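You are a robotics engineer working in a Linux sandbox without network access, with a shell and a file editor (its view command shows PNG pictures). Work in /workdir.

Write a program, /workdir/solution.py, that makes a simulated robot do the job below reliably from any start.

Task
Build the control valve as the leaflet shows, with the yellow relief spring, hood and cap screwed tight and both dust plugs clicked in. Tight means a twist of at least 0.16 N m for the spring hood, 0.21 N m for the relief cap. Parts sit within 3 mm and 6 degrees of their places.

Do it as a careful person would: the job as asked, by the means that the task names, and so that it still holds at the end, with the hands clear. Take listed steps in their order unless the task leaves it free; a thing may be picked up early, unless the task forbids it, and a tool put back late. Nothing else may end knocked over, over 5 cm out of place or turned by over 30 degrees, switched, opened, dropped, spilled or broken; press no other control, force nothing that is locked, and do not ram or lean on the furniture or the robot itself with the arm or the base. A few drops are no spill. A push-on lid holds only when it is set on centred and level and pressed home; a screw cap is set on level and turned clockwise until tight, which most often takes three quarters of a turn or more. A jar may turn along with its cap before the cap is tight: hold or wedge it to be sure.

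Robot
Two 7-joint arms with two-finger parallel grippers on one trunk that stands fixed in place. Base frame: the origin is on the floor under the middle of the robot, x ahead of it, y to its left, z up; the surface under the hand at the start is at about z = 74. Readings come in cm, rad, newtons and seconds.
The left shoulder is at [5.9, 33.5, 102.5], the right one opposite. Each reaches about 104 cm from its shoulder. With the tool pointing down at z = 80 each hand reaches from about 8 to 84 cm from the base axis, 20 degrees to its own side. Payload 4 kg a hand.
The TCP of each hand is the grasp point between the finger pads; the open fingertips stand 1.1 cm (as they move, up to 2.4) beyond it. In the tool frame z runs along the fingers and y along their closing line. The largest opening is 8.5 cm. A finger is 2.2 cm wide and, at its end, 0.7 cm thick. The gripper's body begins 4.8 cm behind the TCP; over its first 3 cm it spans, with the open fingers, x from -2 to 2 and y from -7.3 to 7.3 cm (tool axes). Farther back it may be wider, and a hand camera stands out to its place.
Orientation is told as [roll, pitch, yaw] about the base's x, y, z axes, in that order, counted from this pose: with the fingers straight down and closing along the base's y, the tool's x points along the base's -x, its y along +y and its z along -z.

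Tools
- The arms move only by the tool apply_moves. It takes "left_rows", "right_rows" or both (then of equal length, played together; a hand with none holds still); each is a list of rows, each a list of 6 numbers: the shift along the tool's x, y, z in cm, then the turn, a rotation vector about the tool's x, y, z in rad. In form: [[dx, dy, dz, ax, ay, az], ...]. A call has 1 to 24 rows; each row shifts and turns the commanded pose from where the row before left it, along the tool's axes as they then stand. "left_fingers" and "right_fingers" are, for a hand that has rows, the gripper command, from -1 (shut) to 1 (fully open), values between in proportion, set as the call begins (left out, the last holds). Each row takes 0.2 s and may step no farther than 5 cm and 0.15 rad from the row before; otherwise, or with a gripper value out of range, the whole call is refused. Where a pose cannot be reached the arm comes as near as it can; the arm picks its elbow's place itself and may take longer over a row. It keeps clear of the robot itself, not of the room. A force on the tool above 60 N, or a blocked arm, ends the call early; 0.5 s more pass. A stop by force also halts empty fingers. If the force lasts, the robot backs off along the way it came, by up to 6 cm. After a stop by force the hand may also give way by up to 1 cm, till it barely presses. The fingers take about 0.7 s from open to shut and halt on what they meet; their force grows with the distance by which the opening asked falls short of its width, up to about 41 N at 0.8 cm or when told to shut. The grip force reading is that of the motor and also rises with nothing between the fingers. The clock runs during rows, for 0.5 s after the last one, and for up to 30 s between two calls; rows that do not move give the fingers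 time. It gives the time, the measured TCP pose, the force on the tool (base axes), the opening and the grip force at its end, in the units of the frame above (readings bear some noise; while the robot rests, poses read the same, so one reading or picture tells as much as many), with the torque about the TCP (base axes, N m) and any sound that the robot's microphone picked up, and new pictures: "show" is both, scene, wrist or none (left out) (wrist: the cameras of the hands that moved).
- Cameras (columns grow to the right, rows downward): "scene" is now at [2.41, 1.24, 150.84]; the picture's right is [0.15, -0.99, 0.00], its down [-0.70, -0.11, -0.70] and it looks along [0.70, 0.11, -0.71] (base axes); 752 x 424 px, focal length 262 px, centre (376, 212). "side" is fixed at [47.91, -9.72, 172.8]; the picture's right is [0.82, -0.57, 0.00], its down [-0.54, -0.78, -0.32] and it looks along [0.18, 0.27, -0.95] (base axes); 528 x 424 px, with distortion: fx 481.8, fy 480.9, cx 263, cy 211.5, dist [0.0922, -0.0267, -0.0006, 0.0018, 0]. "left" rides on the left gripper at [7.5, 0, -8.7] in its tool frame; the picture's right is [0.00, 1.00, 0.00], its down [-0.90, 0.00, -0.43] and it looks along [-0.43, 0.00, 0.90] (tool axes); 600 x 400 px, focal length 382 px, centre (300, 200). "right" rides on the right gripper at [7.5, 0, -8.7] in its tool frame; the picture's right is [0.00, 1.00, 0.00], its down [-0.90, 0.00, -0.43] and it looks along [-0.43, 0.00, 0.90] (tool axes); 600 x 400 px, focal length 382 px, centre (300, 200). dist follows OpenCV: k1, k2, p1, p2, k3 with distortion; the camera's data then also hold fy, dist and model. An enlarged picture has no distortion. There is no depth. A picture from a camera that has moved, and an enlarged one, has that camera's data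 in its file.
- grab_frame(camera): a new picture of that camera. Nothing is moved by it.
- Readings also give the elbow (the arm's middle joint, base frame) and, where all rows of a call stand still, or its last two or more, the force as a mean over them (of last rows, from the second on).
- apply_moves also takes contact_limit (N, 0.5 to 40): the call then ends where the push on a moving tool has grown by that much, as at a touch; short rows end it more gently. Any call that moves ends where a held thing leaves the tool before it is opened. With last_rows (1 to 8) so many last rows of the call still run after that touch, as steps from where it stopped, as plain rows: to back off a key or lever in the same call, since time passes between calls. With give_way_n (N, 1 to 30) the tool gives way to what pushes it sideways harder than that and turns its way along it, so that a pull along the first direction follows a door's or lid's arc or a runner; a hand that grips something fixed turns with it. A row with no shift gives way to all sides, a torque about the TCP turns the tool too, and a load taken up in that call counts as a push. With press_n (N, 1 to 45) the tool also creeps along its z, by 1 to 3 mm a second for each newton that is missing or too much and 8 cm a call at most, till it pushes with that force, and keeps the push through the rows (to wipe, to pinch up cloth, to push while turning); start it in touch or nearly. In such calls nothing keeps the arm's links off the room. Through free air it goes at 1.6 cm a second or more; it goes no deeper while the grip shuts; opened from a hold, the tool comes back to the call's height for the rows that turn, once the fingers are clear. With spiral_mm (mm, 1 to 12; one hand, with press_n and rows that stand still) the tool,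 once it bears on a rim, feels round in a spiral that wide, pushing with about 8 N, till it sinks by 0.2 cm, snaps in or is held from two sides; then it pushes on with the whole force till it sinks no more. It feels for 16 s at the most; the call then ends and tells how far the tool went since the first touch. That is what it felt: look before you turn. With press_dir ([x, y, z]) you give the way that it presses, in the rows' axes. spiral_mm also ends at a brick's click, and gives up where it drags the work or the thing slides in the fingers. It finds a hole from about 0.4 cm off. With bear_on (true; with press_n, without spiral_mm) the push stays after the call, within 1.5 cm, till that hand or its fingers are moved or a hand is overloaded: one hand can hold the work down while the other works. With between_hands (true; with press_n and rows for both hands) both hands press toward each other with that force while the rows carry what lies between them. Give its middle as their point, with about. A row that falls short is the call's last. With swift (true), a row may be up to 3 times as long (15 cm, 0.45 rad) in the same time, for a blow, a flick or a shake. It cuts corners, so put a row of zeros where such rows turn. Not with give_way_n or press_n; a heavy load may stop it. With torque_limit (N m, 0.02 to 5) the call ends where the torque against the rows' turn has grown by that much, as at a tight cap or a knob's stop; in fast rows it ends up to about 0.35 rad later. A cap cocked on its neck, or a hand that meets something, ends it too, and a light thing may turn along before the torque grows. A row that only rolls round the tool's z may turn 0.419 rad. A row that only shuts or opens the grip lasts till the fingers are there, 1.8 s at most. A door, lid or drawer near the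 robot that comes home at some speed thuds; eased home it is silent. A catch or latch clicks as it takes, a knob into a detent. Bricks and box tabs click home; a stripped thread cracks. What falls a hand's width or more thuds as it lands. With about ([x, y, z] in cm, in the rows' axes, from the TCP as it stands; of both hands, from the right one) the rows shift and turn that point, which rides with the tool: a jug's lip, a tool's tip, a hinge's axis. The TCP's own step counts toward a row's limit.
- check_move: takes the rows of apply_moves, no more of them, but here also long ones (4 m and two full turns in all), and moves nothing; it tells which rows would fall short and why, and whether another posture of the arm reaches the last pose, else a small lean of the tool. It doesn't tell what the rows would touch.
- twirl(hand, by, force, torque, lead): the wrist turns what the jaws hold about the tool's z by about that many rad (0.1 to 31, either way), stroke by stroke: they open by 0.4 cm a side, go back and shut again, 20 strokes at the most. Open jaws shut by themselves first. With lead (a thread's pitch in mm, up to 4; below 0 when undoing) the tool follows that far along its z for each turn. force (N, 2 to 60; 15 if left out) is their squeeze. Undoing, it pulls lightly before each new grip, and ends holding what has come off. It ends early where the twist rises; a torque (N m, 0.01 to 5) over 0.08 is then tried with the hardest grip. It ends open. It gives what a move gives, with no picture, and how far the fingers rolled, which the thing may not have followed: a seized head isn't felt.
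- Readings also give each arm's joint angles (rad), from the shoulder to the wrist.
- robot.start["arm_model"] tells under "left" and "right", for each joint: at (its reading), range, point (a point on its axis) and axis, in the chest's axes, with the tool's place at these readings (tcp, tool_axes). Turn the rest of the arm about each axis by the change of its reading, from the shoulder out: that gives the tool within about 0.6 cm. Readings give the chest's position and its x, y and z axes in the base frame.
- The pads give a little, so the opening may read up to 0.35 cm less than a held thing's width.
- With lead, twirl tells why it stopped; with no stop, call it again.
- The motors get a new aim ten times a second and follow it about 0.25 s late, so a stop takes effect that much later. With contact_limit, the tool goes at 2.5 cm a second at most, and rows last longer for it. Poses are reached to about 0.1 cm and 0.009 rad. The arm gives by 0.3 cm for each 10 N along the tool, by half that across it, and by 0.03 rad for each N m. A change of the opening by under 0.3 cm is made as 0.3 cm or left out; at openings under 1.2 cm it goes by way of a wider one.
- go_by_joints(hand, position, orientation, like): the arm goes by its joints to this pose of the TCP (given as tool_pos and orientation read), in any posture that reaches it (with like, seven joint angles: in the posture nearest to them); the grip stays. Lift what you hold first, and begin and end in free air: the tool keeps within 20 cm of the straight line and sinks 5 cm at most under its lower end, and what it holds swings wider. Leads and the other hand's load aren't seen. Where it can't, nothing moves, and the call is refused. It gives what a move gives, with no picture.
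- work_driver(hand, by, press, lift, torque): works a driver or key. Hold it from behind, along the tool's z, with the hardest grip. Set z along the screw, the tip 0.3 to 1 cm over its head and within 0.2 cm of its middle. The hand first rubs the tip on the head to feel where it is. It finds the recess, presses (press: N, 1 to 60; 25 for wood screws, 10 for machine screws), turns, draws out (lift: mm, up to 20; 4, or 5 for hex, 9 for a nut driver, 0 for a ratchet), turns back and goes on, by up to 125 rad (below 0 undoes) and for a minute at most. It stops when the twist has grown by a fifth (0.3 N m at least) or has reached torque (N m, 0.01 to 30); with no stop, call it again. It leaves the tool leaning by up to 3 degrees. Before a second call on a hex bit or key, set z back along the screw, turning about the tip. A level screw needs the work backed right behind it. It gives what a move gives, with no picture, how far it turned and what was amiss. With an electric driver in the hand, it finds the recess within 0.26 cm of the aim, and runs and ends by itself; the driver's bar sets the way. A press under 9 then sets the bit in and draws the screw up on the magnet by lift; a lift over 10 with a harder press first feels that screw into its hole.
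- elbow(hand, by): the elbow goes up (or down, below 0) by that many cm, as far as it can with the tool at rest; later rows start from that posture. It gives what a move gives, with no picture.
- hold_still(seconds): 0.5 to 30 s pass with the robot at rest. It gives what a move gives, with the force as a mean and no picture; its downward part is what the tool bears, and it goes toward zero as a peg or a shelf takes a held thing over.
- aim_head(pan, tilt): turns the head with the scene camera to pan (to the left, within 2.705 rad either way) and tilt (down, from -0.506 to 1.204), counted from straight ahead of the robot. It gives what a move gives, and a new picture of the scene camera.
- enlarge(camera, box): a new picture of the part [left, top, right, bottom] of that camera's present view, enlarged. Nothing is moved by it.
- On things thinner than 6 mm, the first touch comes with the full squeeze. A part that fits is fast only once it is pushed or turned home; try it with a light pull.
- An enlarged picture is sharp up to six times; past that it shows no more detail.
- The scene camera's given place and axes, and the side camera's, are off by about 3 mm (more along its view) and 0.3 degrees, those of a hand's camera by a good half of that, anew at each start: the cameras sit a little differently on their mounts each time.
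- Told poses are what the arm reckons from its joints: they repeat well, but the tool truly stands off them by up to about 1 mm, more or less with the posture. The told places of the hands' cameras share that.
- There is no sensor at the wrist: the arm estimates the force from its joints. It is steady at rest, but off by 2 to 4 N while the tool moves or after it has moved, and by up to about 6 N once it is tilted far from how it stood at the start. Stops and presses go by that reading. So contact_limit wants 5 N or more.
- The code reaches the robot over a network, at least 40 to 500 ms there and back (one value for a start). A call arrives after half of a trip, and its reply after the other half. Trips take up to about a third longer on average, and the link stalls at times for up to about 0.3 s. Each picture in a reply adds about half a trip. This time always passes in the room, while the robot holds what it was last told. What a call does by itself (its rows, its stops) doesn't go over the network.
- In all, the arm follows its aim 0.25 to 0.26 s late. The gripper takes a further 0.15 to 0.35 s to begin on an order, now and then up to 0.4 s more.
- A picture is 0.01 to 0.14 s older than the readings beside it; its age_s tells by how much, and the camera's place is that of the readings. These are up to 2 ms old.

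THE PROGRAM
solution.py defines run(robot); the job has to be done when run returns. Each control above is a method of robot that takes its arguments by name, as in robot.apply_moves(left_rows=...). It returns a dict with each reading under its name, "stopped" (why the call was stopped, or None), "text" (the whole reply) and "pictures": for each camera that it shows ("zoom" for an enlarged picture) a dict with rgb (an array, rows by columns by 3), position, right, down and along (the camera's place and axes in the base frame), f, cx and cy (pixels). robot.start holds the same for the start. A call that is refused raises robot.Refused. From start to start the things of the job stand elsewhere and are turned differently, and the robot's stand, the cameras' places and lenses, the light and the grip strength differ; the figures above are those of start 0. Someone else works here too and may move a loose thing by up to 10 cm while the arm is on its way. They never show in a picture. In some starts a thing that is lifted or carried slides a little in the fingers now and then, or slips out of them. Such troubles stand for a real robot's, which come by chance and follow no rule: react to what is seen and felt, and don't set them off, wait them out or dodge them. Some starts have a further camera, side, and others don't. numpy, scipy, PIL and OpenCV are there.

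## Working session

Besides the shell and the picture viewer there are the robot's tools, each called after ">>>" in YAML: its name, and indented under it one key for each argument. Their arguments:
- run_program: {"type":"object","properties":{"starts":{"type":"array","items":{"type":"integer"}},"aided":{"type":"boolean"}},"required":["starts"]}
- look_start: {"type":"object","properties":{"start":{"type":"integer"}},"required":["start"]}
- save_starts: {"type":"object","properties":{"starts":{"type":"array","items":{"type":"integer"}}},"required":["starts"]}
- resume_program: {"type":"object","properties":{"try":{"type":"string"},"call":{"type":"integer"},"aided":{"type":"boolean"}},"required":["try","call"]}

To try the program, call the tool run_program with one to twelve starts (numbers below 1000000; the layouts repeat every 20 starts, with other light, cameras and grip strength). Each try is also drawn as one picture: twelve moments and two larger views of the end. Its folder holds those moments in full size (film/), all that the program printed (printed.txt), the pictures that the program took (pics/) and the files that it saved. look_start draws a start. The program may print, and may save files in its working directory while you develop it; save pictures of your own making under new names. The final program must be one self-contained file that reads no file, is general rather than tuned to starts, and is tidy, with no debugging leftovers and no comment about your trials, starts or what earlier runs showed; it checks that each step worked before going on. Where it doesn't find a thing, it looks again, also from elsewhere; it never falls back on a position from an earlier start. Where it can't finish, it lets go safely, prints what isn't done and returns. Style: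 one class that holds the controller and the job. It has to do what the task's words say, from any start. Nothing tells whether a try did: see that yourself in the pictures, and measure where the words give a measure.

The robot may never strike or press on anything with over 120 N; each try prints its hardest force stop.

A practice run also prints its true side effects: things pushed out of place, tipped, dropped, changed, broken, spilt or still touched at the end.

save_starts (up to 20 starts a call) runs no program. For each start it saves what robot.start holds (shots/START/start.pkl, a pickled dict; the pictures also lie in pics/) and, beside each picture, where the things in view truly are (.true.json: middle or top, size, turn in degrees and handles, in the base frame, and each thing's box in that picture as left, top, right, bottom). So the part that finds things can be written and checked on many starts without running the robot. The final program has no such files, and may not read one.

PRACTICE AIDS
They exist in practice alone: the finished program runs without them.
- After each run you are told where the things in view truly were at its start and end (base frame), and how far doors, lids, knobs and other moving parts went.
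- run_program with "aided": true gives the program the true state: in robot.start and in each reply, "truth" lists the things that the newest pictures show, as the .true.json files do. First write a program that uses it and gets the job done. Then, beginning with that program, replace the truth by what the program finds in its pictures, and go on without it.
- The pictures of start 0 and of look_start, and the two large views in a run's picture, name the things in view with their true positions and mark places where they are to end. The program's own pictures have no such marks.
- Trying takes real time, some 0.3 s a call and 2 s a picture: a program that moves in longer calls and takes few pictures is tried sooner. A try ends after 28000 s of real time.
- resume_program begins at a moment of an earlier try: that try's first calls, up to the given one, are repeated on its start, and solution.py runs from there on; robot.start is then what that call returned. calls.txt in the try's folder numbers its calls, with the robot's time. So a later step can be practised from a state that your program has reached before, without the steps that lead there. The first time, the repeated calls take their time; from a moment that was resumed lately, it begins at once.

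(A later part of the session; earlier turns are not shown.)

View /workdir/tmp/m.png

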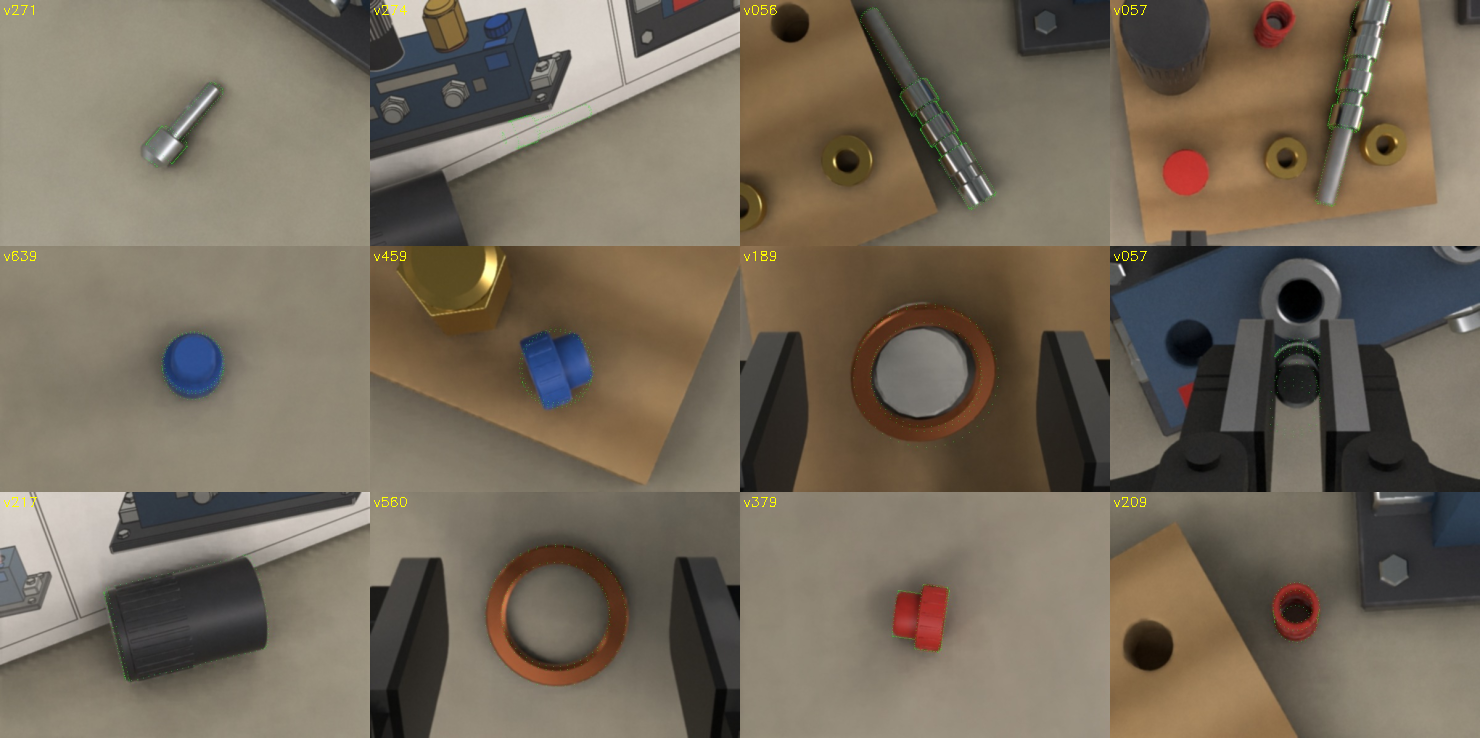

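```bash
cd /workdir && ls && wc -l src/*.py dev.py exp/*.py && cat mk.sh && cat src/a_head.py src/b_geom.py
```

```text
__pycache__
core.py
core_old.py
dev.py
dev_old.py
devlib.py
ed.py
exp
mk.sh
mk2.sh
mont.py
pics
runs
seg.sh
shots
solution.py
src
start0
tmp
truth.py
vis.py
  117 src/a_head.py
  361 src/b_geom.py
  140 src/c_move.py
  188 src/d_see.py
  156 src/e_survey.py
   80 src/f_plan.py
  273 src/g_work.py
  100 dev.py
   40 exp/drop.py
   20 exp/e1.py
   20 exp/e10.py
   39 exp/e2.py
   22 exp/e3.py
   17 exp/e4.py
   52 exp/e5.py
   26 exp/e6.py
   17 exp/e7.py
   26 exp/e8.py
   24 exp/e9.py
   10 exp/f1.py
   25 exp/pl1.py
   27 exp/pl2.py
    6 exp/w1.py
 1786 total
#!/bin/bash
# mk.sh            -> final;   mk.sh dev [exp/x.py] -> with logging
cd /workdir; cat src/[a-g]_*.py > solution.py
if [ "$1" = dev ]; then cat dev.py $2 >> solution.py; fi
python3 -m py_compile solution.py && awk 'length>120{print FILENAME": "FNR}' src/*.py; wc -l solution.py
"""Builds the control valve as the leaflet shows.

All lengths are in cm, angles in rad.  The hands grasp with a lean, camera on the far side, so that they
reach far enough and look down on the work.  Things are found and measured by laying their outlines over
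the edges in the hand cameras' pictures.
"""
from functools import lru_cache
from types import SimpleNamespace as Record

import cv2
import numpy as np
from scipy.spatial.transform import Rotation

UP = np.array([0.0, 0.0, 1.0])
HANDS = ("left", "right")
SIDE = {"left": 1, "right": -1}
READING_ZERO = np.diag([-1.0, 1.0, -1.0])
FLIP = np.diag([1.0, -1.0, -1.0])
STILL = [0.0] * 6

# The robot.
WRIST_BEHIND_TCP = 31.0
LEAST_REACH, EASY_REACH, FULL_REACH = 29.0, 69.5, 72.3
PAD_HALF_WIDTH = 1.1
FULL_OPENING = 8.5
GAP = 1.2
CAMERA_DOWN = 0.44
AZIMUTHS = np.radians(np.arange(-172.5, 173, 7.5))
LEANS = (0.25, 0.33, 0.41, 0.5, 0.6, 0.7, 0.8)
ODD_LEANS = (-0.75, -0.6, -0.45, -0.3, 0.3, 0.45, 0.6, 0.75, 0.9, 1.05)
MOST_TWIST = 2.7
STROKE = np.pi / 3
LEAD = 0.15 / (2 * np.pi)

# The valve body and its surroundings: heights over the table, half sizes, places along the body's length.
TABLE_ABOUT = 74.0
BODY_TOP, PLATE_TOP, BOARD_TOP = 7.4, 1.0, 2.4
BODY_HALF, PLATE_HALF, BOARD_HALF = (2.79, 9.76), (4.7, 12.3), (7.0, 8.5)
LEAFLET_TOP, LEAFLET_LEAN = 26.5, 0.5
SEATS = {"P": 7.77, "spool neck": 3.18, "relief neck": -3.18, "T": -7.77}
PORT_RADIUS = 0.89
PEG_HEIGHT = 1.4
CELL = 0.25
SEEN = 0.5

# Colours as ranges of hue, saturation and brightness, the finger pads being a grey of 100.
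GLARE = 225
COLOURS = {
    "grey": ((-60, 0.0, 55), (300, 0.11, 999)), "black": ((-60, 0.0, 0), (300, 0.4, 75)),
    "red": ((-15, 0.5, 30), (12, 1.0, 999)), "copper": ((13, 0.5, 40), (27, 1.0, 999)),
    "brass": ((33, 0.54, 50), (52, 1.0, 999)), "green": ((75, 0.28, 30), (160, 1.0, 999)),
    "blue": ((205, 0.48, 40), (240, 1.0, 999)), "paint": ((200, 0.22, 30), (235, 1.0, 999)),
    "wood": ((24, 0.33, 50), (38, 0.58, 999)), "paper": ((-60, 0.0, 85), (300, 0.11, 999)),
}


def shape(profile, bore=(), hexagon=None, **more):
    """A turned shape: outer profile and bore as (radius, height), and a hexagon as (corner radius, height)."""
    radius = hexagon[0] if hexagon else max(r for r, _ in profile)
    return Record(profile=profile, bore=list(bore), hexagon=hexagon, radius=radius, height=profile[-1][1], **more)


def part(profile, bore=(), hexagon=None, *, colour, take, width, tint=0.6, rises=(0.0,), tilts=(np.pi / 2,)):
    """A part.  At least a share of it, the tint, shows its colour.  The fingertips take it at a height where it has
    a width.  It stands with its foot at one of the rises over what bears it, or has fallen by one of the tilts."""
    return shape(profile, bore, hexagon, colour=colour, tint=tint, take=take, width=width, rises=rises, tilts=tilts)


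def tube(outer, inner, height):
    return [(outer, 0), (outer, height)], [(inner, height), (inner, 0)]


PLUG = [(0.85, 0), (0.85, 0.9), (1.2, 0.9), (1.2, 1.82), (1.12, 1.9)]
EITHER_WAY = (np.pi / 2, np.pi)
PARTS = {
    "hood": part([(1.85, 0), (1.85, 5.68), (1.73, 5.8)], [(1.5, 0)], colour="black", take=3.1, width=3.7,
                 tilts=EITHER_WAY),
    "red plug": part(PLUG, colour="red", take=1.15, width=2.4, tilts=EITHER_WAY),
    "blue plug": part(PLUG, colour="blue", take=1.15, width=2.4, tilts=EITHER_WAY),
    "collar": part(*tube(1.15, 0.54, 0.8), colour="brass", take=0.2, width=2.3),
    "washer": part(*tube(1.53, 1.18, 0.3), colour="copper", take=-0.3, width=3.06, rises=(0.8, 0.0), tilts=()),
    "centring spring": part(*tube(0.82, 0.56, 2.3), colour="red", take=0.6, width=1.65),
    "yellow spring": part(*tube(0.55, 0.34, 2.92), colour="brass", take=1.3, width=1.1),
    "green spring": part(*tube(0.55, 0.34, 2.92), colour="green", take=1.3, width=1.1),
    "cap": part([(1.45, 0), (1.45, 3.2), (1.4, 3.4), (1.1, 3.7)], [(1.1, 0)], (1.67, 3.2), colour="brass",
                take=1.2, width=2.9, tilts=EITHER_WAY),
    "spool": part([(0.7, 0), (0.8, 0.1), (0.8, 3.0), (0.6, 3.05), (0.6, 3.7), (0.8, 3.75), (0.8, 4.8), (0.6, 4.85),
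                   (0.6, 5.55), (0.8, 5.6), (0.8, 6.7), (0.7, 6.8), (0.5, 6.8), (0.5, 10.9), (0.4, 11.0)],
                  colour="grey", tint=0.15, take=8.6, width=1.0, rises=(-1.9, 0.0)),
    "poppet": part([(0.25, 0), (0.6, 0.45), (0.6, 1.4), (0.5, 1.5), (0.3, 1.5), (0.3, 4.1), (0.2, 4.2)],
                   colour="grey", tint=0.7, take=2.8, width=0.6, tilts=(1.68,)),
}
NECKS = {"spool neck": shape([(1.5, 0), (1.5, 0.9), (1.4, 1.0)], [(0.9, 1.0), (0.81, 0.91)]),
         "relief neck": shape([(1.1, 0), (1.1, 1.1), (1.0, 1.2)], [(0.7, 1.2), (0.61, 1.11)])}
SHAPES = {**PARTS, **NECKS}
SPARE = "green spring"

# The leaflet's steps, with heights of the part's foot over the body's top: where it begins to enter, from where on
# the seat guides it, where it comes to rest, and where it belongs once it is screwed or pressed home.
STEPS = [Record(name=name, seat=seat, kind=kind, entry=entry, guided=guided, rest=rest, home=home)
         for name, seat, kind, entry, guided, rest, home in (
             ("spool", "spool neck", "set", 1.0, -2.0, -5.8, -5.8),
             ("collar", "spool neck", "set", 5.2, 4.0, 1.0, 1.0),
             ("centring spring", "spool neck", "set", 5.2, 3.8, 1.8, 1.8),
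             ("collar", "spool neck", "set", 5.2, 4.6, 4.2, 4.2),
             ("hood", "spool neck", "screw", 5.2, 1.35, 0.6, 0.0),
             ("poppet", "relief neck", "set", 1.2, -0.2, -1.2, -1.2),
             ("yellow spring", "relief neck", "set", 3.0, 1.6, 0.3, 0.3),
             ("washer", "relief neck", "set", 3.3, 0.8, 0.0, 0.0),
             ("cap", "relief neck", "screw", 3.3, 1.65, 0.9, 0.3),
             ("red plug", "P", "click", 0.0, -0.12, -0.2, -0.85),
             ("blue plug", "T", "click", 0.0, -0.12, -0.2, -0.85))]
TIGHT = 0.5
TOO_HIGH = 0.35

# The parts whose slide in the fingers the camera can measure, and the least slide that it tells for sure.
SLIDE_SEEN_FROM = {"spool": 0.0, "hood": 0.35, "cap": 0.25, "red plug": 0.25, "blue plug": 0.25}


def turn(vector):
    return Rotation.from_rotvec(vector).as_matrix()


def turn_between(start, end):
    """The rotation vector, in base axes, that takes one set of axes to another."""
    return Rotation.from_matrix(end @ start.T).as_rotvec()


def unit(vectors):
    return vectors / np.linalg.norm(vectors, axis=-1, keepdims=True)


def wrapped(angle):
    return (angle + np.pi) % (2 * np.pi) - np.pi


def heading(azimuth):
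    return np.array([np.cos(azimuth), np.sin(azimuth), 0.0])


def posed(azimuth, tilt=0.0):
    """The axes of a thing whose top is tilted toward an azimuth."""
    cos, sin, along, across = np.cos(tilt), np.sin(tilt), heading(azimuth), heading(azimuth + np.pi / 2)
    return np.column_stack([cos * along - sin * UP, across, sin * along + cos * UP])


def leaning(azimuth, lean):
    """Tool axes with the camera toward an azimuth and the fingers leaning that way."""
    return posed(azimuth, -lean) @ FLIP


def attitude(axes):
    """The azimuth and the lean of tool axes."""
    azimuth = np.arctan2(axes[0, 1], -axes[1, 1])
    return azimuth, np.arctan2(axes[:, 2] @ heading(azimuth), -axes[2, 2])


def lies(tilt):
    return abs(np.sin(tilt)) > 0.7


def thing(name, foot, azimuth=0.0, tilt=0.0):
    """A part as it stands or lies in the room."""
    form, axes = SHAPES[name], posed(azimuth, tilt) @ turn(np.pi / 6 * lies(tilt) * UP)
    return Record(name=name, form=form, foot=foot, middle=foot + form.height / 2 * axes[:, 2],
                  azimuth=azimuth, tilt=tilt, axes=axes, doubted=False)


def moved(item, by):
    return thing(item.name, item.foot + by, item.azimuth, item.tilt)


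def resting(name, spot, azimuth, tilt, rise=0.0):
    """A part whose middle is over a spot, and whose lowest point is higher than that by rise."""
    form = PARTS[name]
    lowest = min(z * np.cos(tilt) - r * abs(np.sin(tilt)) for r, z in form.profile)
    return thing(name, spot - form.height / 2 * np.sin(tilt) * heading(azimuth) + (rise - lowest) * UP, azimuth, tilt)


def aspects(item):
    """All ways to tell how a part rests, each with an azimuth that the fingers can take it from."""
    if not lies(item.tilt):
        azimuths = wrapped(item.azimuth + STROKE * np.arange(6)) if item.form.hexagon else AZIMUTHS
        return [thing(item.name, item.foot, azimuth, item.tilt) for azimuth in azimuths]
    ends = [(item.foot, item.tilt)] + [(2 * item.middle - item.foot, -item.tilt)] * (len(item.form.bore) > 1)
    return [thing(item.name, foot, wrapped(item.azimuth + about), tilt * np.cos(about))
            for foot, tilt in ends for about in (0, np.pi)]


def fingertip(opening):
    """How far the fingertips stand beyond the TCP; the fingers swing on links."""
    return 2.41 + np.sqrt(5.71 ** 2 - (opening / 2 - 0.57) ** 2) - 5.71


def lowest_corner(place, axes, opening):
    """The height of the fingertips' lowest corner at a pose."""
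    return place[2] + fingertip(opening) * axes[2, 2] - PAD_HALF_WIDTH * abs(axes[2, 0])


def hand_boxes(opening):
    """The hand as boxes (low corner, high corner) in tool axes; the fingers and the palm come first."""
    y, tip = opening / 2, fingertip(opening)
    finger = [(1.1, y, y + 0.7, tip - 3.8, tip), (0.75, y + 0.7, y + 1.3, tip - 3.9, tip - 0.6),
              (1.95, y + 0.1, y + 1.7, tip - 5.6, tip - 3.8), (1.35, y + 1.7, y + 3.4, tip - 5.7, tip - 4.1),
              (1.95, max(y - 0.3, 0), min(y + 4.3, 7.3), tip - 7.4, tip - 5.6)]
    boxes = [((-x, min(s * a, s * b), c), (x, max(s * a, s * b), d)) for x, a, b, c, d in finger for s in (1, -1)]
    span = min(6.2 + 0.4 * y, 7.3)
    boxes += [((-2, -span, -9), (2, span, -4.8)), ((-5.2, -1.9, -13), (-3, 1.9, -8.5)),
              ((-3.8, -3.8, -14), (3.8, 3.8, -9.3)), ((6.2, -2, -11.8), (9.7, 2, -7.9)),
              ((-4.7, -4.7, -31), (7.5, 4.7, -14))]
    return np.array(boxes)


@lru_cache
def hand_points(opening):
    """Points all over the hand's surface, in tool axes."""
    points = []
    for low, high in hand_boxes(opening):
        spacing = 0.7 if high[2] > -4.5 else 1.6
        ticks = [np.linspace(a, b, int(np.ceil((b - a) / spacing)) + 1) for a, b in zip(low, high)]
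        grid = np.stack(np.meshgrid(*ticks), axis=-1).reshape(-1, 3)
        points.append(grid[((grid == low) | (grid == high)).any(axis=1)])
    return np.vstack(points)


def grasp(item, ground, lean):
    """A hold on a part that rests on some ground: its foot in tool axes, and the pitch of its axis there."""
    form, axes = item.form, leaning(item.azimuth, lean)
    if lies(item.tilt):
        corner = item.foot + min(max(form.take, 1.7), form.height - 0.2) * item.axes[:, 2] - 0.6 * UP
    else:
        corner = item.foot + (-min(form.height - 0.2, 2.5) if item.tilt else form.take) * UP
        overlap = item.middle[2] + form.height / 2 - max(corner[2], ground + 0.1)
        corner -= np.sign(lean) * np.clip(0.35 * overlap / abs(np.tan(lean)), 0.2, 0.6) * heading(item.azimuth)
    corner[2] = max(corner[2], ground + 0.1)
    foot = [-np.sign(lean) * PAD_HALF_WIDTH, 0, fingertip(form.width)] + axes.T @ (item.foot - corner)
    return Record(name=item.name, foot=foot, pitch=item.tilt + lean, grounded=corner[2] < ground + 0.15)


def carrying(hold, item):
    """The tool's pose at which a held part stands or lies as given."""
    axes = leaning(item.azimuth, wrapped(hold.pitch - item.tilt))
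    return item.foot - axes @ hold.foot, axes


def carried(hold, place, axes):
    """A held part as it is at a pose of the tool."""
    azimuth, lean = attitude(axes)
    return thing(hold.name, place + axes @ hold.foot, azimuth, hold.pitch - lean)


def block(centre, azimuth, half, top, rounding=0.0):
    """An obstacle as a rounded box that stands on the table."""
    return [centre[0], centre[1], azimuth, half[0], half[1], rounding, top]


def post(foot, radius, top):
    return block(foot, 0.0, (0.0, 0.0), top, radius)


def bounds(item):
    half = item.form.height / 2 * lies(item.tilt)
    return block(item.middle, item.azimuth, (half, 0.0), top_of(item), item.form.radius)


def beside(points, blocks):
    """How far each point is outside each block, seen from above."""
    x, y, angle, half_x, half_y, rounding, _ = np.transpose(blocks)
    dx, dy = points[:, :1] - x, points[:, 1:2] - y
    out_x = np.abs(dx * np.cos(angle) + dy * np.sin(angle)) - half_x
    out_y = np.abs(dy * np.cos(angle) - dx * np.sin(angle)) - half_y
    return np.hypot(out_x.clip(0), out_y.clip(0)) + np.maximum(out_x, out_y).clip(max=0) - rounding


def clearances(points, blocks):
    """How far points stay from each of the blocks that they come near."""
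    blocks = blocks[(blocks[:, 6] > points[:, 2].min() - 2) & (beside(points[::20], blocks).min(axis=0) < 8)]
    points = points[points[:, 2] < blocks[:, 6].max(initial=points[:, 2].min()) + 2]
    aside, above = beside(points, blocks), points[:, 2:] - blocks[:, 6]
    return (np.hypot(aside.clip(0), above.clip(0)) + np.maximum(aside, above).clip(max=0)).min(axis=0)


def ring(centre, radius, axes=np.eye(3), count=40):
    """Points and tangents of a circle about the third of the axes."""
    angle = np.linspace(0, 2 * np.pi, count, endpoint=False)
    cos, sin = np.cos(angle)[:, None], np.sin(angle)[:, None]
    return centre + radius * (cos * axes[:, 0] + sin * axes[:, 1]), cos * axes[:, 1] - sin * axes[:, 0]


def line(start, end, count):
    """Points and tangents of a straight edge."""
    start, end = np.asarray(start, float), np.asarray(end, float)
    share = (np.arange(count)[:, None] + 0.5) / count
    return start + share * (end - start), np.tile(unit(end - start), (count, 1))


def joined(edges):
    return np.vstack([edge[0] for edge in edges]), np.vstack([edge[1] for edge in edges])


def outline(item, eye):
    """The edges of a thing that an eye sees: its rims and its flanks."""
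    form, foot, axes = item.form, item.foot, item.axes
    seen = axes.T @ (eye - foot)
    off_axis = np.hypot(*seen[:2])
    steepness = off_axis / np.linalg.norm(seen)
    profile, edges = form.profile, []
    if form.hexagon:
        profile, (radius, top) = profile[2:], form.hexagon
        corners = ring(np.zeros(3), radius, count=6)[0]
        for corner, neighbour in zip(corners, np.roll(corners, 1, axis=0)):
            edges += [line(corner + z * UP, neighbour + z * UP, 8) for z in (0, top)]
            edges.append(line(corner, corner + top * UP, int(2 + 12 * steepness)))
    edges += [ring(z * UP, r, count=int(np.clip(40 * r, 12, 48))) for r, z in profile + form.bore]
    for (r0, z0), (r1, z1) in zip(profile, profile[1:]):
        if r0 == r1 and z1 - z0 > 0.5 and off_axis > 1.2 * r0:
            count = int(np.clip(20 * (z1 - z0) * steepness / np.sqrt(r0), 2, 24))
            for sign in (1, -1):
                out = r0 * heading(np.arctan2(seen[1], seen[0]) + sign * np.arccos(r0 / off_axis))
                edges.append(line(out + z0 * UP, out + z1 * UP, count))
    points, tangents = joined(edges)
    points, tangents = foot + points @ axes.T, tangents @ axes.T
    clear = ~behind_thing(points, eye, item)
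    return points[clear], tangents[clear]


def radius_at(form, z):
    radii, heights = np.transpose(form.profile)
    return np.interp(z, heights + 1e-6 * np.arange(len(heights)), radii)


def behind_thing(points, eye, item):
    """Which of the points a thing hides from an eye."""
    form = item.form
    way = (points[:, None] + unit(eye - points)[:, None] * np.geomspace(0.05, 16, 56)[:, None] - item.foot) @ item.axes
    r, z = np.hypot(way[..., 0], way[..., 1]), way[..., 2]
    outer, inner = radius_at(form, z), form.bore[-1][0] if len(form.bore) > 1 else -1
    if form.hexagon:
        off_flat = np.arctan2(way[..., 1], way[..., 0]) % (np.pi / 3) - np.pi / 6
        outer = np.where(z < form.hexagon[1], outer / np.cos(off_flat), outer)
    return ((z > 0.01) & (z < form.height - 0.01) & (r < outer - 0.015) & (r > inner + 0.015)).any(axis=1)


def behind_boxes(points, eye, boxes):
    """Which of the points are hidden from an eye by boxes, all in the boxes' axes."""
    cuts = (boxes[:, :, None] - points) / (eye - points + 1e-9)
    enter, leave = cuts.min(axis=1).max(axis=2), cuts.max(axis=1).min(axis=2)
    return ((enter < leave) & (leave > 0) & (enter < 1)).any(axis=0)


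def marrow(item):
    """Points within a part's material."""
    form = item.form
    inner = form.bore[-1][0] if len(form.bore) > 1 else 0
    return np.vstack([ring(item.foot + z * item.axes[:, 2], (radius_at(form, z) + inner) / 2, item.axes, 8)[0]
                      for z in np.linspace(0.2, 1, 5) * form.height])


def halo(item, eye):
    """Points that an eye sees just outside a part."""
    spine = item.foot + np.linspace(0, item.form.height, 6)[:, None] * item.axes[:, 2]
    sight = unit(item.middle - eye)
    facing = posed(np.arctan2(sight[1], sight[0]), np.arccos(sight[2]))
    points = np.vstack([ring(centre, item.form.radius + 0.4, facing, 12)[0] for centre in spine])
    apart = np.linalg.norm(np.cross(spine - eye, unit(points - eye)[:, None]), axis=2)
    return points[apart.min(axis=1) > item.form.radius + 0.3]


def frame(*items):
    """Points that frame some things."""
    return np.vstack([ring(item.foot + z * item.axes[:, 2], item.form.radius, item.axes, 12)[0]
                      for item in items for z in (0, item.form.height)])


def top_of(item):
    return frame(item)[:, 2].max()


def project(view, points):
    local = (points - view.eye) @ view.axes
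    return view.centre + view.f * local[..., :2] / local[..., 2:]


def back_project(view, pixels, height):
    rays = np.column_stack([(pixels - view.centre) / view.f, np.ones(len(pixels))]) @ view.axes.T
    return view.eye + rays * (height - view.eye[2]) / rays[:, 2:]


def sample(image, pixels):
    """An image's values at pixels; zero outside it."""
    count = pixels.size // 2
    rows = np.resize(pixels, (count // 1024 + 1, 1024, 2)).astype(np.float32)
    values = cv2.remap(image, rows, None, cv2.INTER_LINEAR, borderValue=0)
    return values.reshape(-1, *image.shape[2:])[:count].reshape(pixels.shape[:-1] + image.shape[2:])


def layers(image):
    """A picture's colours, and its edges as vectors at twice their angle: by strength, and by sureness."""
    soft = cv2.GaussianBlur(image, (0, 0), 1.0)
    dx, dy = (cv2.Sobel(soft, cv2.CV_32F, *order) / 3.2 for order in ((1, 0), (0, 1)))
    energy = (dx * dx + dy * dy).sum(axis=2, keepdims=True)
    energy += max(4 * np.median(energy), 16)
    direction = np.dstack([(dx * dx - dy * dy).sum(axis=2), 2 * (dx * dy).sum(axis=2)])
    colours = cv2.cvtColor(soft, cv2.COLOR_RGB2HSV)
    colours[..., 0] = (colours[..., 0] + 60) % 360 - 60
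    return dict(image=soft, colours=colours, edges=direction / energy ** 0.7 / 4, sure=direction / energy)


def coloured(view, colour):
    low, high = COLOURS[colour]
    return ((view.colours >= low) & (view.colours <= high)).all(axis=2).astype(np.float32)


def colour_fit(view, mask, item, offsets=0.0):
    """How well a mask fills a part and spares what is round it, from 0 to 1."""
    inside, outside = (sample(mask, project(view, points + offsets)).mean(axis=-1)
                       for points in (marrow(item), halo(item, view.eye)))
    return np.minimum(inside / item.form.tint, 1) * (1 - outside) ** 2


def crossings(view, points, tangents):
    """Where edge points lie in a picture, their normals there, and these at twice their angle."""
    pixels = project(view, points)
    normals = unit(project(view, points + 1e-3 * tangents) - pixels)[:, ::-1] * [1, -1]
    return pixels, normals, np.column_stack([normals[:, 0] ** 2 - normals[:, 1] ** 2, 2 * normals.prod(axis=1)])


def match(view, edges, motions, reach, pull=0.0):
    """Finds how far along each motion (a shift of each point per unit) the edges match the picture best.

    The search is a swarm of guesses that narrows as the picture sharpens; pull favours small motions.
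    """
    points, reach = edges[0], np.asarray(reach, float)
    if len(points) < 12:
        return 0 * reach
    pixels, normals, doubled = crossings(view, *edges)
    flow = np.stack([(project(view, points + 1e-3 * motion) - pixels) * 1e3 * far
                     for motion, far in zip(motions, reach)])
    across = (flow * normals).sum(axis=2)
    spreads, ways = np.linalg.eigh(across @ across.T / len(points))
    spreads = np.sqrt(np.maximum(spreads, 1e-9))
    blur = 1.0
    while np.prod(np.maximum(2 * spreads / blur, 1)) > 1500:
        blur *= 1.3
    random = np.random.default_rng(0)
    guesses = np.vstack([np.zeros(len(reach)), random.uniform(-1, 1, (3000, len(reach)))])
    while True:
        field = cv2.GaussianBlur(view.edges, (0, 0), blur) if blur > 0.6 else view.edges
        scores = (sample(field, pixels + np.tensordot(guesses, flow, 1)) * doubled).sum(axis=2).mean(axis=1)
        scores -= pull * scores.max() * (guesses ** 2).sum(axis=1)
        best = guesses[np.argsort(-scores)[:60 if blur > 1 else 8]]
        if blur < 0.1:
            return best[0] * reach
        scatter = random.normal(size=(600, len(reach))) * np.minimum(blur / spreads, 0.4) @ ways.T
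        guesses = np.vstack([best, np.clip(best[np.arange(600) % len(best)] + scatter, -1, 1)])
        blur *= 0.6


def support(view, edges):
    """The share of the edge points that lie on an edge of the picture that runs the same way."""
    if len(edges[0]) < 12:
        return 0.0
    pixels, normals, doubled = crossings(view, *edges)
    near = pixels + np.array([-1.0, 0.0, 1.0])[:, None, None] * normals
    return float(((sample(view.sure, near) * doubled).sum(axis=2).max(axis=0) > 0.6).mean())


def patches(mask, least):
    """The pixels of each connected patch of a mask that has at least so many, the largest first."""
    count, labels, stats, _ = cv2.connectedComponentsWithStats(mask.astype(np.uint8))
    return [np.argwhere(labels == label)[:, ::-1] for label in sorted(range(1, count), key=lambda k: -stats[k, 4])
            if stats[label, 4] >= least]


def rectangle(points):
    """The centre of the least rectangle round points, and the azimuth of its short side, away from the robot."""
    centre, size, degrees = cv2.minAreaRect(points[:, :2].astype(np.float32))
    return np.array(centre), (np.radians(degrees + 90 * (size[0] > size[1])) + np.pi / 2) % np.pi - np.pi / 2
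```

```bash
cd /workdir && cat src/c_move.py src/d_see.py
```

```text
class ValveBuilder:
    def __init__(self, robot):
        self.robot = robot
        self.readings = dict(robot.start)
        self.aim, self.lens, self.shoulder = {}, {}, {}
        for hand in HANDS:
            place, axes = self.aim[hand] = self.pose(hand)
            self.shoulder[hand] = np.add(robot.start["chest position"], robot.start["arm_model"][hand]["point"][1])
            picture = robot.start["pictures"][hand]
            told = np.column_stack([picture[key] for key in ("right", "down", "along")])
            self.lens[hand] = Record(place=axes.T @ (picture["position"] - place),
                                     axes=Rotation.from_matrix(axes.T @ told).as_matrix(),
                                     f=picture["f"], size=np.array(picture["rgb"].shape[1::-1]),
                                     shift=np.zeros(3), roll=0.0, gain=np.ones(3))
        self.body, self.table = None, TABLE_ABOUT
        self.working, self.hold = None, None
        self.boards, self.leaflet, self.pegs, self.loose, self.fitted = [], [], [], [], []

    # ------------------------------------------------------------------ moving

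    def call(self, control, **arguments):
        reply = getattr(self.robot, control)(**arguments)
        self.readings.update(reply)
        return reply

    def pose(self, hand):
        axes = Rotation.from_euler("xyz", self.readings[hand + "_orientation"]).as_matrix() @ READING_ZERO
        return np.array(self.readings[hand + "_tool_pos"]), axes

    def opening(self, hand):
        return self.readings[hand + "_width"]

    def force(self, hand):
        return np.array(self.readings[hand + "_wrist_force"])

    def follow(self, hand, poses, step=3.0, swing=0.1, rest=0, **options):
        """Goes through poses in straight lines, then rests for some rows.  False if it was stopped or fell short."""
        place, axes = self.aim[hand]
        rows = []
        for next_place, next_axes in poses:
            shift, spin = next_place - place, axes.T @ turn_between(axes, next_axes)
            count = int(np.ceil(max(np.linalg.norm(shift) / step, np.linalg.norm(spin) / swing) - 1e-6))
            rows += [np.r_[(axes @ turn(spin * i / count)).T @ shift / count, spin / count].tolist()
                     for i in range(count)]
            place, axes = next_place, next_axes
        rows += [STILL] * max(rest, not rows)
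        for batch in np.array_split(rows, -(-len(rows) // 24)):
            reply = self.call("apply_moves", **{hand + "_rows": batch.tolist()}, **options)
            if reply["stopped"] or "out of reach" in reply["text"]:
                self.aim[hand] = self.pose(hand)
                return False
        real_place, real_axes = self.pose(hand)
        if "press_n" in options or np.linalg.norm(real_place - place) > 0.6:
            self.aim[hand] = real_place, real_axes
        elif rest:
            self.aim[hand] = (place + real_place) / 2, turn(turn_between(axes, real_axes) / 2) @ axes
        else:
            self.aim[hand] = place, axes
        return True

    def shift(self, hand, by, **options):
        place, axes = self.aim[hand]
        return self.follow(hand, [(place + by, axes)], **options)

    def settle(self, hand, place, axes, tolerance=0.05):
        """Comes down to a pose, and does so anew from just above until it is met closely."""
        for _ in range(4):
            self.follow(hand, [(place + 0.4 * UP, axes), (place, axes)], step=1.5, rest=2)
            if np.linalg.norm((self.pose(hand)[0] - place)[:2]) < tolerance:
                break

    def press(self, hand, force, rows=2, **options):
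        """Bears straight down with a force."""
        self.follow(hand, [], rest=rows, press_n=force, press_dir=(self.pose(hand)[1].T @ -UP).tolist(), **options)

    def fingers(self, hand, opening):
        command = float(np.clip(2 * opening / FULL_OPENING - 1, -1, 1))
        self.call("apply_moves", **{hand + "_rows": [STILL], hand + "_fingers": command})

    @staticmethod
    def home(hand):
        return np.array([46.0, 34.0 * SIDE[hand], 102.0]), leaning(0, CAMERA_DOWN)

    def take_posture(self, hand):
        """Brings an arm, elbow up and camera outward, to its place beside the work."""
        place, axes = self.home(hand)
        angles = Rotation.from_matrix(axes @ READING_ZERO).as_euler("xyz")
        self.call("go_by_joints", hand=hand, position=place.tolist(), orientation=angles.tolist(),
                  like=[0.0, 0.1, 0.0, 2.0, 0.0, 0.6, 0.0])
        self.aim[hand] = self.pose(hand)

    def stretch(self, hand, place, axes):
        """The distance from shoulder to wrist at a pose."""
        return np.linalg.norm(place - WRIST_BEHIND_TCP * axes[:, 2] - self.shoulder[hand])

    def within_reach(self, hand, place, axes):
        """A pose shifted toward the robot or away from it as far as the arm needs."""
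        for shift in sorted(np.arange(-20, 20, 0.5), key=abs):
            if LEAST_REACH < self.stretch(hand, place + [shift, 0, 0], axes) < FULL_REACH:
                return place + [shift, 0, 0], axes
        return place, axes

    def travel_height(self, hold=None):
        """The height of the TCP at which the hand and what it holds pass over everything."""
        tops = [top_of(item) for item in self.loose + self.fitted] + [self.table + BODY_TOP + 1.2]
        hang = np.linalg.norm(frame(carried(hold, np.zeros(3), FLIP)), axis=1).max() if hold else 0.0
        return max(tops) + 1.3 + max(hang, 3.0)

    def travel(self, hand, place, axes):
        """Goes up, over and down to a pose, once the other hand is out of the way.  Whether it got there."""
        if self.working != hand:
            self.park()
        self.working = hand
        level = self.travel_height(self.hold)
        place, axes = self.within_reach(hand, place, axes)
        for _ in range(3):
            here, now = self.aim[hand]
            start = np.r_[here[:2], max(here[2], level), attitude(now)]
            end = np.r_[place[:2], max(place[2], level), attitude(axes)]
            way = np.linspace(start, end, 2 + int(np.abs(end - start)[3:].sum() / 0.4))
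            poses = [self.within_reach(hand, point[:3], leaning(*point[3:])) for point in way]
            if self.follow(hand, poses, step=3.0 if self.hold else 4.5, rest=2 * (place[2] >= level)):
                return place[2] >= level or self.follow(hand, [(place, axes)], rest=2)
            if self.readings["stopped"]:
                break
        return False

    def park(self):
        if self.working:
            self.travel(self.working, *self.home(self.working))
        self.working = None

    def straighten(self, hand):
        """Takes the posture anew if the elbow has wandered off or the wrist has flipped, as that spoils the aim."""
        angles = np.abs(self.readings[hand + "_joint angles"])
        if angles[2] > 1.0 or angles[4] > 1.7:
            self.travel(hand, *self.home(hand))
            self.take_posture(hand)

    # ------------------------------------------------------------------ seeing

    def vantage(self, hand, place, axes):
        """A view without a picture: how a hand's camera is placed at a pose."""
        lens = self.lens[hand]
        return Record(f=lens.f, centre=lens.size / 2, size=lens.size, eye=place + axes @ (lens.place + lens.shift),
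                      axes=axes @ lens.axes, tool=place, tool_axes=axes, opening=self.opening(hand))

    def look(self, hand, *at, margin=1.0):
        """A view from a hand's camera; with things to look at, enlarged as far as it holds them."""
        lens, view = self.lens[hand], self.vantage(hand, *self.pose(hand))
        zoom = 1
        if at:
            pixels = project(view, frame(*at))
            border = margin * lens.f / np.linalg.norm(at[0].middle - view.eye)
            zoom = min(3, *(lens.size / (np.ptp(pixels, axis=0) + 2 * border)))
        if zoom > 1.1:
            half = lens.size / zoom / 2
            middle = np.clip((pixels.min(axis=0) + pixels.max(axis=0)) / 2, half, lens.size - half)
            reply = self.robot.enlarge(camera=hand, box=np.r_[middle - half, middle + half].round().tolist())
        else:
            reply = self.robot.grab_frame(camera=hand)
        picture = next(iter(reply["pictures"].values()))
        told = np.column_stack([picture[key] for key in ("right", "down", "along")])
        tool_axes = told @ lens.axes.T
        view = self.vantage(hand, picture["position"] - tool_axes @ lens.place, tool_axes)
        vars(view).update(layers((picture["rgb"] * lens.gain).astype(np.float32)), f=picture["f"],
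                          centre=np.array([picture["cx"], picture["cy"]]) - 0.5, axes=told @ turn(lens.roll * UP),
                          size=np.array(picture["rgb"].shape[1::-1]))
        return view

    def calibrate(self, hand):
        """Finds how the camera sits on its mount and how it tints, from the way it shows the fingers."""
        lens = self.lens[hand]
        self.fingers(hand, 5.0)
        view = self.look(hand)
        corner = np.array([0, view.opening / 2, fingertip(view.opening)])

        def on_fingers(*marks):
            points, tangents = joined([line(*((corner + mark) * [1, side, 1]), 20)
                                       for mark in marks for side in (1, -1)])
            return view.tool + points @ view.tool_axes.T, tangents @ view.tool_axes.T

        edges = on_fingers(((1.05, 0.167, -3.4), (1.05, 0.167, -0.5)), ((1.05, 0.676, -3.4), (1.05, 0.676, -0.5)),
                           ((1.05, 0.27, -3.613), (1.05, 0.58, -3.613)), ((0.75, 0.1, 0.292), (0.75, 0.58, 0.292)),
                           ((-1.15, 0.015, -2.1), (-1.15, 0.015, -0.5)))
        motions = [*-view.tool_axes.T, np.cross(edges[0] - view.eye, view.axes[:, 2])]
        found = match(view, edges, motions, [0.6, 0.6, 0.8, 0.012], pull=0.02)
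        view.eye, view.axes = view.eye + view.tool_axes @ found[:3], view.axes @ turn(found[3] * UP)
        if support(view, edges) < 0.6:
            return False
        pads = on_fingers(((1.05, 0.42, -3.0), (1.05, 0.42, -0.6)))[0]
        lens.shift, lens.roll = lens.shift + found[:3], lens.roll + found[3]
        lens.gain = lens.gain * 100 / np.median(sample(view.image, project(view, pads)), axis=0)
        return True

    def visible(self, view, points, slack=0.0, covers=()):
        """Which of the points lie in the picture, hidden by neither fingers, body, boards nor some other things."""
        pixels = project(view, points)
        border = 2 + slack * view.f / np.linalg.norm(points - view.eye, axis=1, keepdims=True)
        clear = ((pixels > border) & (pixels < view.size - 1 - border)).all(axis=1)
        solids = [(view.tool, view.tool_axes, hand_boxes(view.opening)[:11] + [[-slack / 2], [slack / 2]])]
        solids += [(np.array([x, y, top - 0.1]), posed(azimuth), np.array([[(-a, -b, -10), (a, b, 0)]]))
                   for x, y, azimuth, a, b, _, top in self.bearers()]
        for origin, axes, boxes in solids:
            clear[clear] = ~behind_boxes((points[clear] - origin) @ axes, (view.eye - origin) @ axes, boxes)
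        for cover in covers:
            if np.linalg.norm(cover.middle - points, axis=1).min(initial=np.inf) < 16:
                clear[clear] = ~behind_thing(points[clear], view.eye, cover)
        return clear

    def shown(self, view, edges, covers, slack=0.0):
        clear = self.visible(view, edges[0], slack, covers)
        return edges[0][clear], edges[1][clear]

    def others(self, item=None):
        """All that stands about but for one part."""
        return [other for other in self.loose + self.fitted + self.necks() if other is not item]

    def likeness(self, view, item, covers):
        """How well a view bears out a part, by its edges and its colour, from 0 to 1."""
        inside = marrow(item)
        inside = inside[self.visible(view, inside, covers=covers)]
        if not len(inside):
            return 0.0
        mask = np.maximum(coloured(view, item.form.colour), view.colours[..., 2] > GLARE)
        tint = sample(mask, project(view, inside)).mean() / item.form.tint
        return support(view, self.shown(view, outline(item, view.eye), covers)) * min(1.5 * tint, 1)

    def fit_resting(self, view, item, reach):
        """Moves the model of a part that stands or lies near it onto a view.  Returns the likeness."""
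        covers, guess = self.others(item), item
        swing = 0.3 if lies(item.tilt) or item.form.hexagon else 0.0
        for far, spin in ((reach, swing), (0.15, swing / 5)):
            edges = self.shown(view, outline(guess, view.eye), covers)
            found = match(view, edges, [*np.eye(3)[:2], np.cross(UP, edges[0] - guess.middle)], [far, far, spin])
            foot = guess.middle + turn(found[2] * UP) @ (guess.foot - guess.middle) + [*found[:2], 0]
            guess = thing(item.name, foot, guess.azimuth + found[2], item.tilt)
        around = sample(coloured(view, "paper"), project(view, halo(guess, view.eye))).mean()
        likeness = self.likeness(view, guess, covers) * min(1.7 * (1 - around), 1)
        if likeness > SEEN:
            vars(item).update(vars(guess), doubted=item.doubted)
        return likeness

    def fit_held(self, view, hold):
        """How a part sits in the fingers as a view shows it, and the likeness."""
        axes, pivot = view.tool_axes, np.array([0.0, 0.0, 1.5])
        for share in (1.0, 0.3):
            edges = self.shown(view, outline(carried(hold, view.tool, axes), view.eye), [])
            motions = [*axes.T, np.cross(axes[:, 1], edges[0] - view.tool - axes @ pivot)]
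            found = match(view, edges, motions, share * np.array([0.6, 0.1, 0.6, 0.15]), pull=0.1)
            foot = pivot + turn([0, found[3], 0]) @ (hold.foot - pivot) + found[:3]
            hold = Record(name=hold.name, foot=foot, pitch=hold.pitch - found[3])
        likeness = self.likeness(view, carried(hold, view.tool, axes), [])
        hold.foot[1] = 0.0
        return hold, likeness

    def face(self, hand, item, choice=0):
        """Brings a hand's camera to where it sees much of a thing from the side: the best place, or a later choice."""
        self.straighten(hand)
        azimuth, level = self.bearing(hand, item.middle), self.travel_height()
        options = []
        aside = 0.55 * SIDE[hand]
        for share, spot in ((1.0, (1, 0.45)), (1.0, (1 + aside, 0.55)), (0.9, (1 - aside, 0.55)), (0.6, (1, 0.95))):
            for lean in np.arange(0.7, 0.2, -0.08):
                view = self.vantage(hand, level * UP, leaning(azimuth, lean))
                sighted = back_project(view, view.centre[None] * spot, item.middle[2])[0]
                pose = self.within_reach(hand, view.tool + item.middle - sighted, view.tool_axes)
                if self.stretch(hand, *pose) > 22 + 40 * lean:
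                    break
            view = self.vantage(hand, *pose)
            edges = outline(item, view.eye)[0]
            options.append((share * self.visible(view, edges, covers=self.others(item)).mean(), pose))
        self.travel(hand, *sorted(options, key=lambda option: -option[0])[choice][1])

    # ------------------------------------------------------------------ the valve body

    def seat(self, name):
        """The point where a bore's axis meets the top of the body."""
        return self.body.centre + SEATS[name] * heading(self.body.azimuth + np.pi / 2)

    def necks(self):
        return [thing(name, self.seat(name)) for name in NECKS]

    def in_place(self, step, height, azimuth=0.0):
        """A step's part on the axis of its seat, with its foot at a height over the body."""
        return thing(step.name, self.seat(step.seat) + height * UP, azimuth)

    def body_edges(self, view, covers):
        corners = [self.body.centre + posed(self.body.azimuth) @ [x * BODY_HALF[0], y * BODY_HALF[1], 0]
                   for x, y in ((1, 1), (1, -1), (-1, -1), (-1, 1))]
        edges = [line(corners[i - 1], corners[i], 40 if i % 2 else 16) for i in range(4)]
        edges += [ring(self.seat(port), PORT_RADIUS) for port in "PT"]
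        edges += [outline(neck, view.eye) for neck in self.necks()]
        return self.shown(view, joined(edges), self.fitted + covers, 0.2)

    def fit_body(self, view, reach, rise=0.0, swing=0.0, covers=()):
        """Moves the body's model onto a view if that bears it out; rise and swing free its height and its turn."""
        before = self.body
        edges = self.body_edges(view, list(covers))
        found = match(view, edges, [*np.eye(3), np.cross(UP, edges[0] - before.centre)], [reach, reach, rise, swing])
        self.body = Record(centre=before.centre + found[:3], azimuth=before.azimuth + found[3])
        borne = support(view, self.body_edges(view, list(covers)))
        if borne < 0.4:
            self.body = before
        self.table = self.body.centre[2] - BODY_TOP
        return borne

    def look_down(self, hand, x, y, height):
        """A view from straight above a point."""
        self.straighten(hand)
        self.travel(hand, np.array([x - 3.0, y, self.table + height - 11.0]), leaning(0, CAMERA_DOWN))
        return self.look(hand)

    def find_body(self):
        for hand, x, y in (("left", 63, 10), ("right", 63, -15), ("left", 50, 30), ("right", 50, -30)):
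            view = self.look_down(hand, x, y, 41)
            paint = cv2.morphologyEx(coloured(view, "paint").astype(np.uint8), cv2.MORPH_CLOSE, np.ones((7, 7)))
            for patch in patches(paint, 1500)[:2]:
                points = back_project(view, patch, self.table + BODY_TOP)
                centre, azimuth = rectangle(points)
                self.body = Record(centre=np.r_[centre, self.table + BODY_TOP], azimuth=azimuth)
                close = self.look_down(hand, centre[0] - 4, centre[1], 31)
                if self.fit_body(close, 1.5, 1.5, 0.06) > 0.5 and self.fit_body(close, 0.15, 0.3, 0.01) > 0.8:
                    return True
                self.body, self.table = None, TABLE_ABOUT
        return False
```

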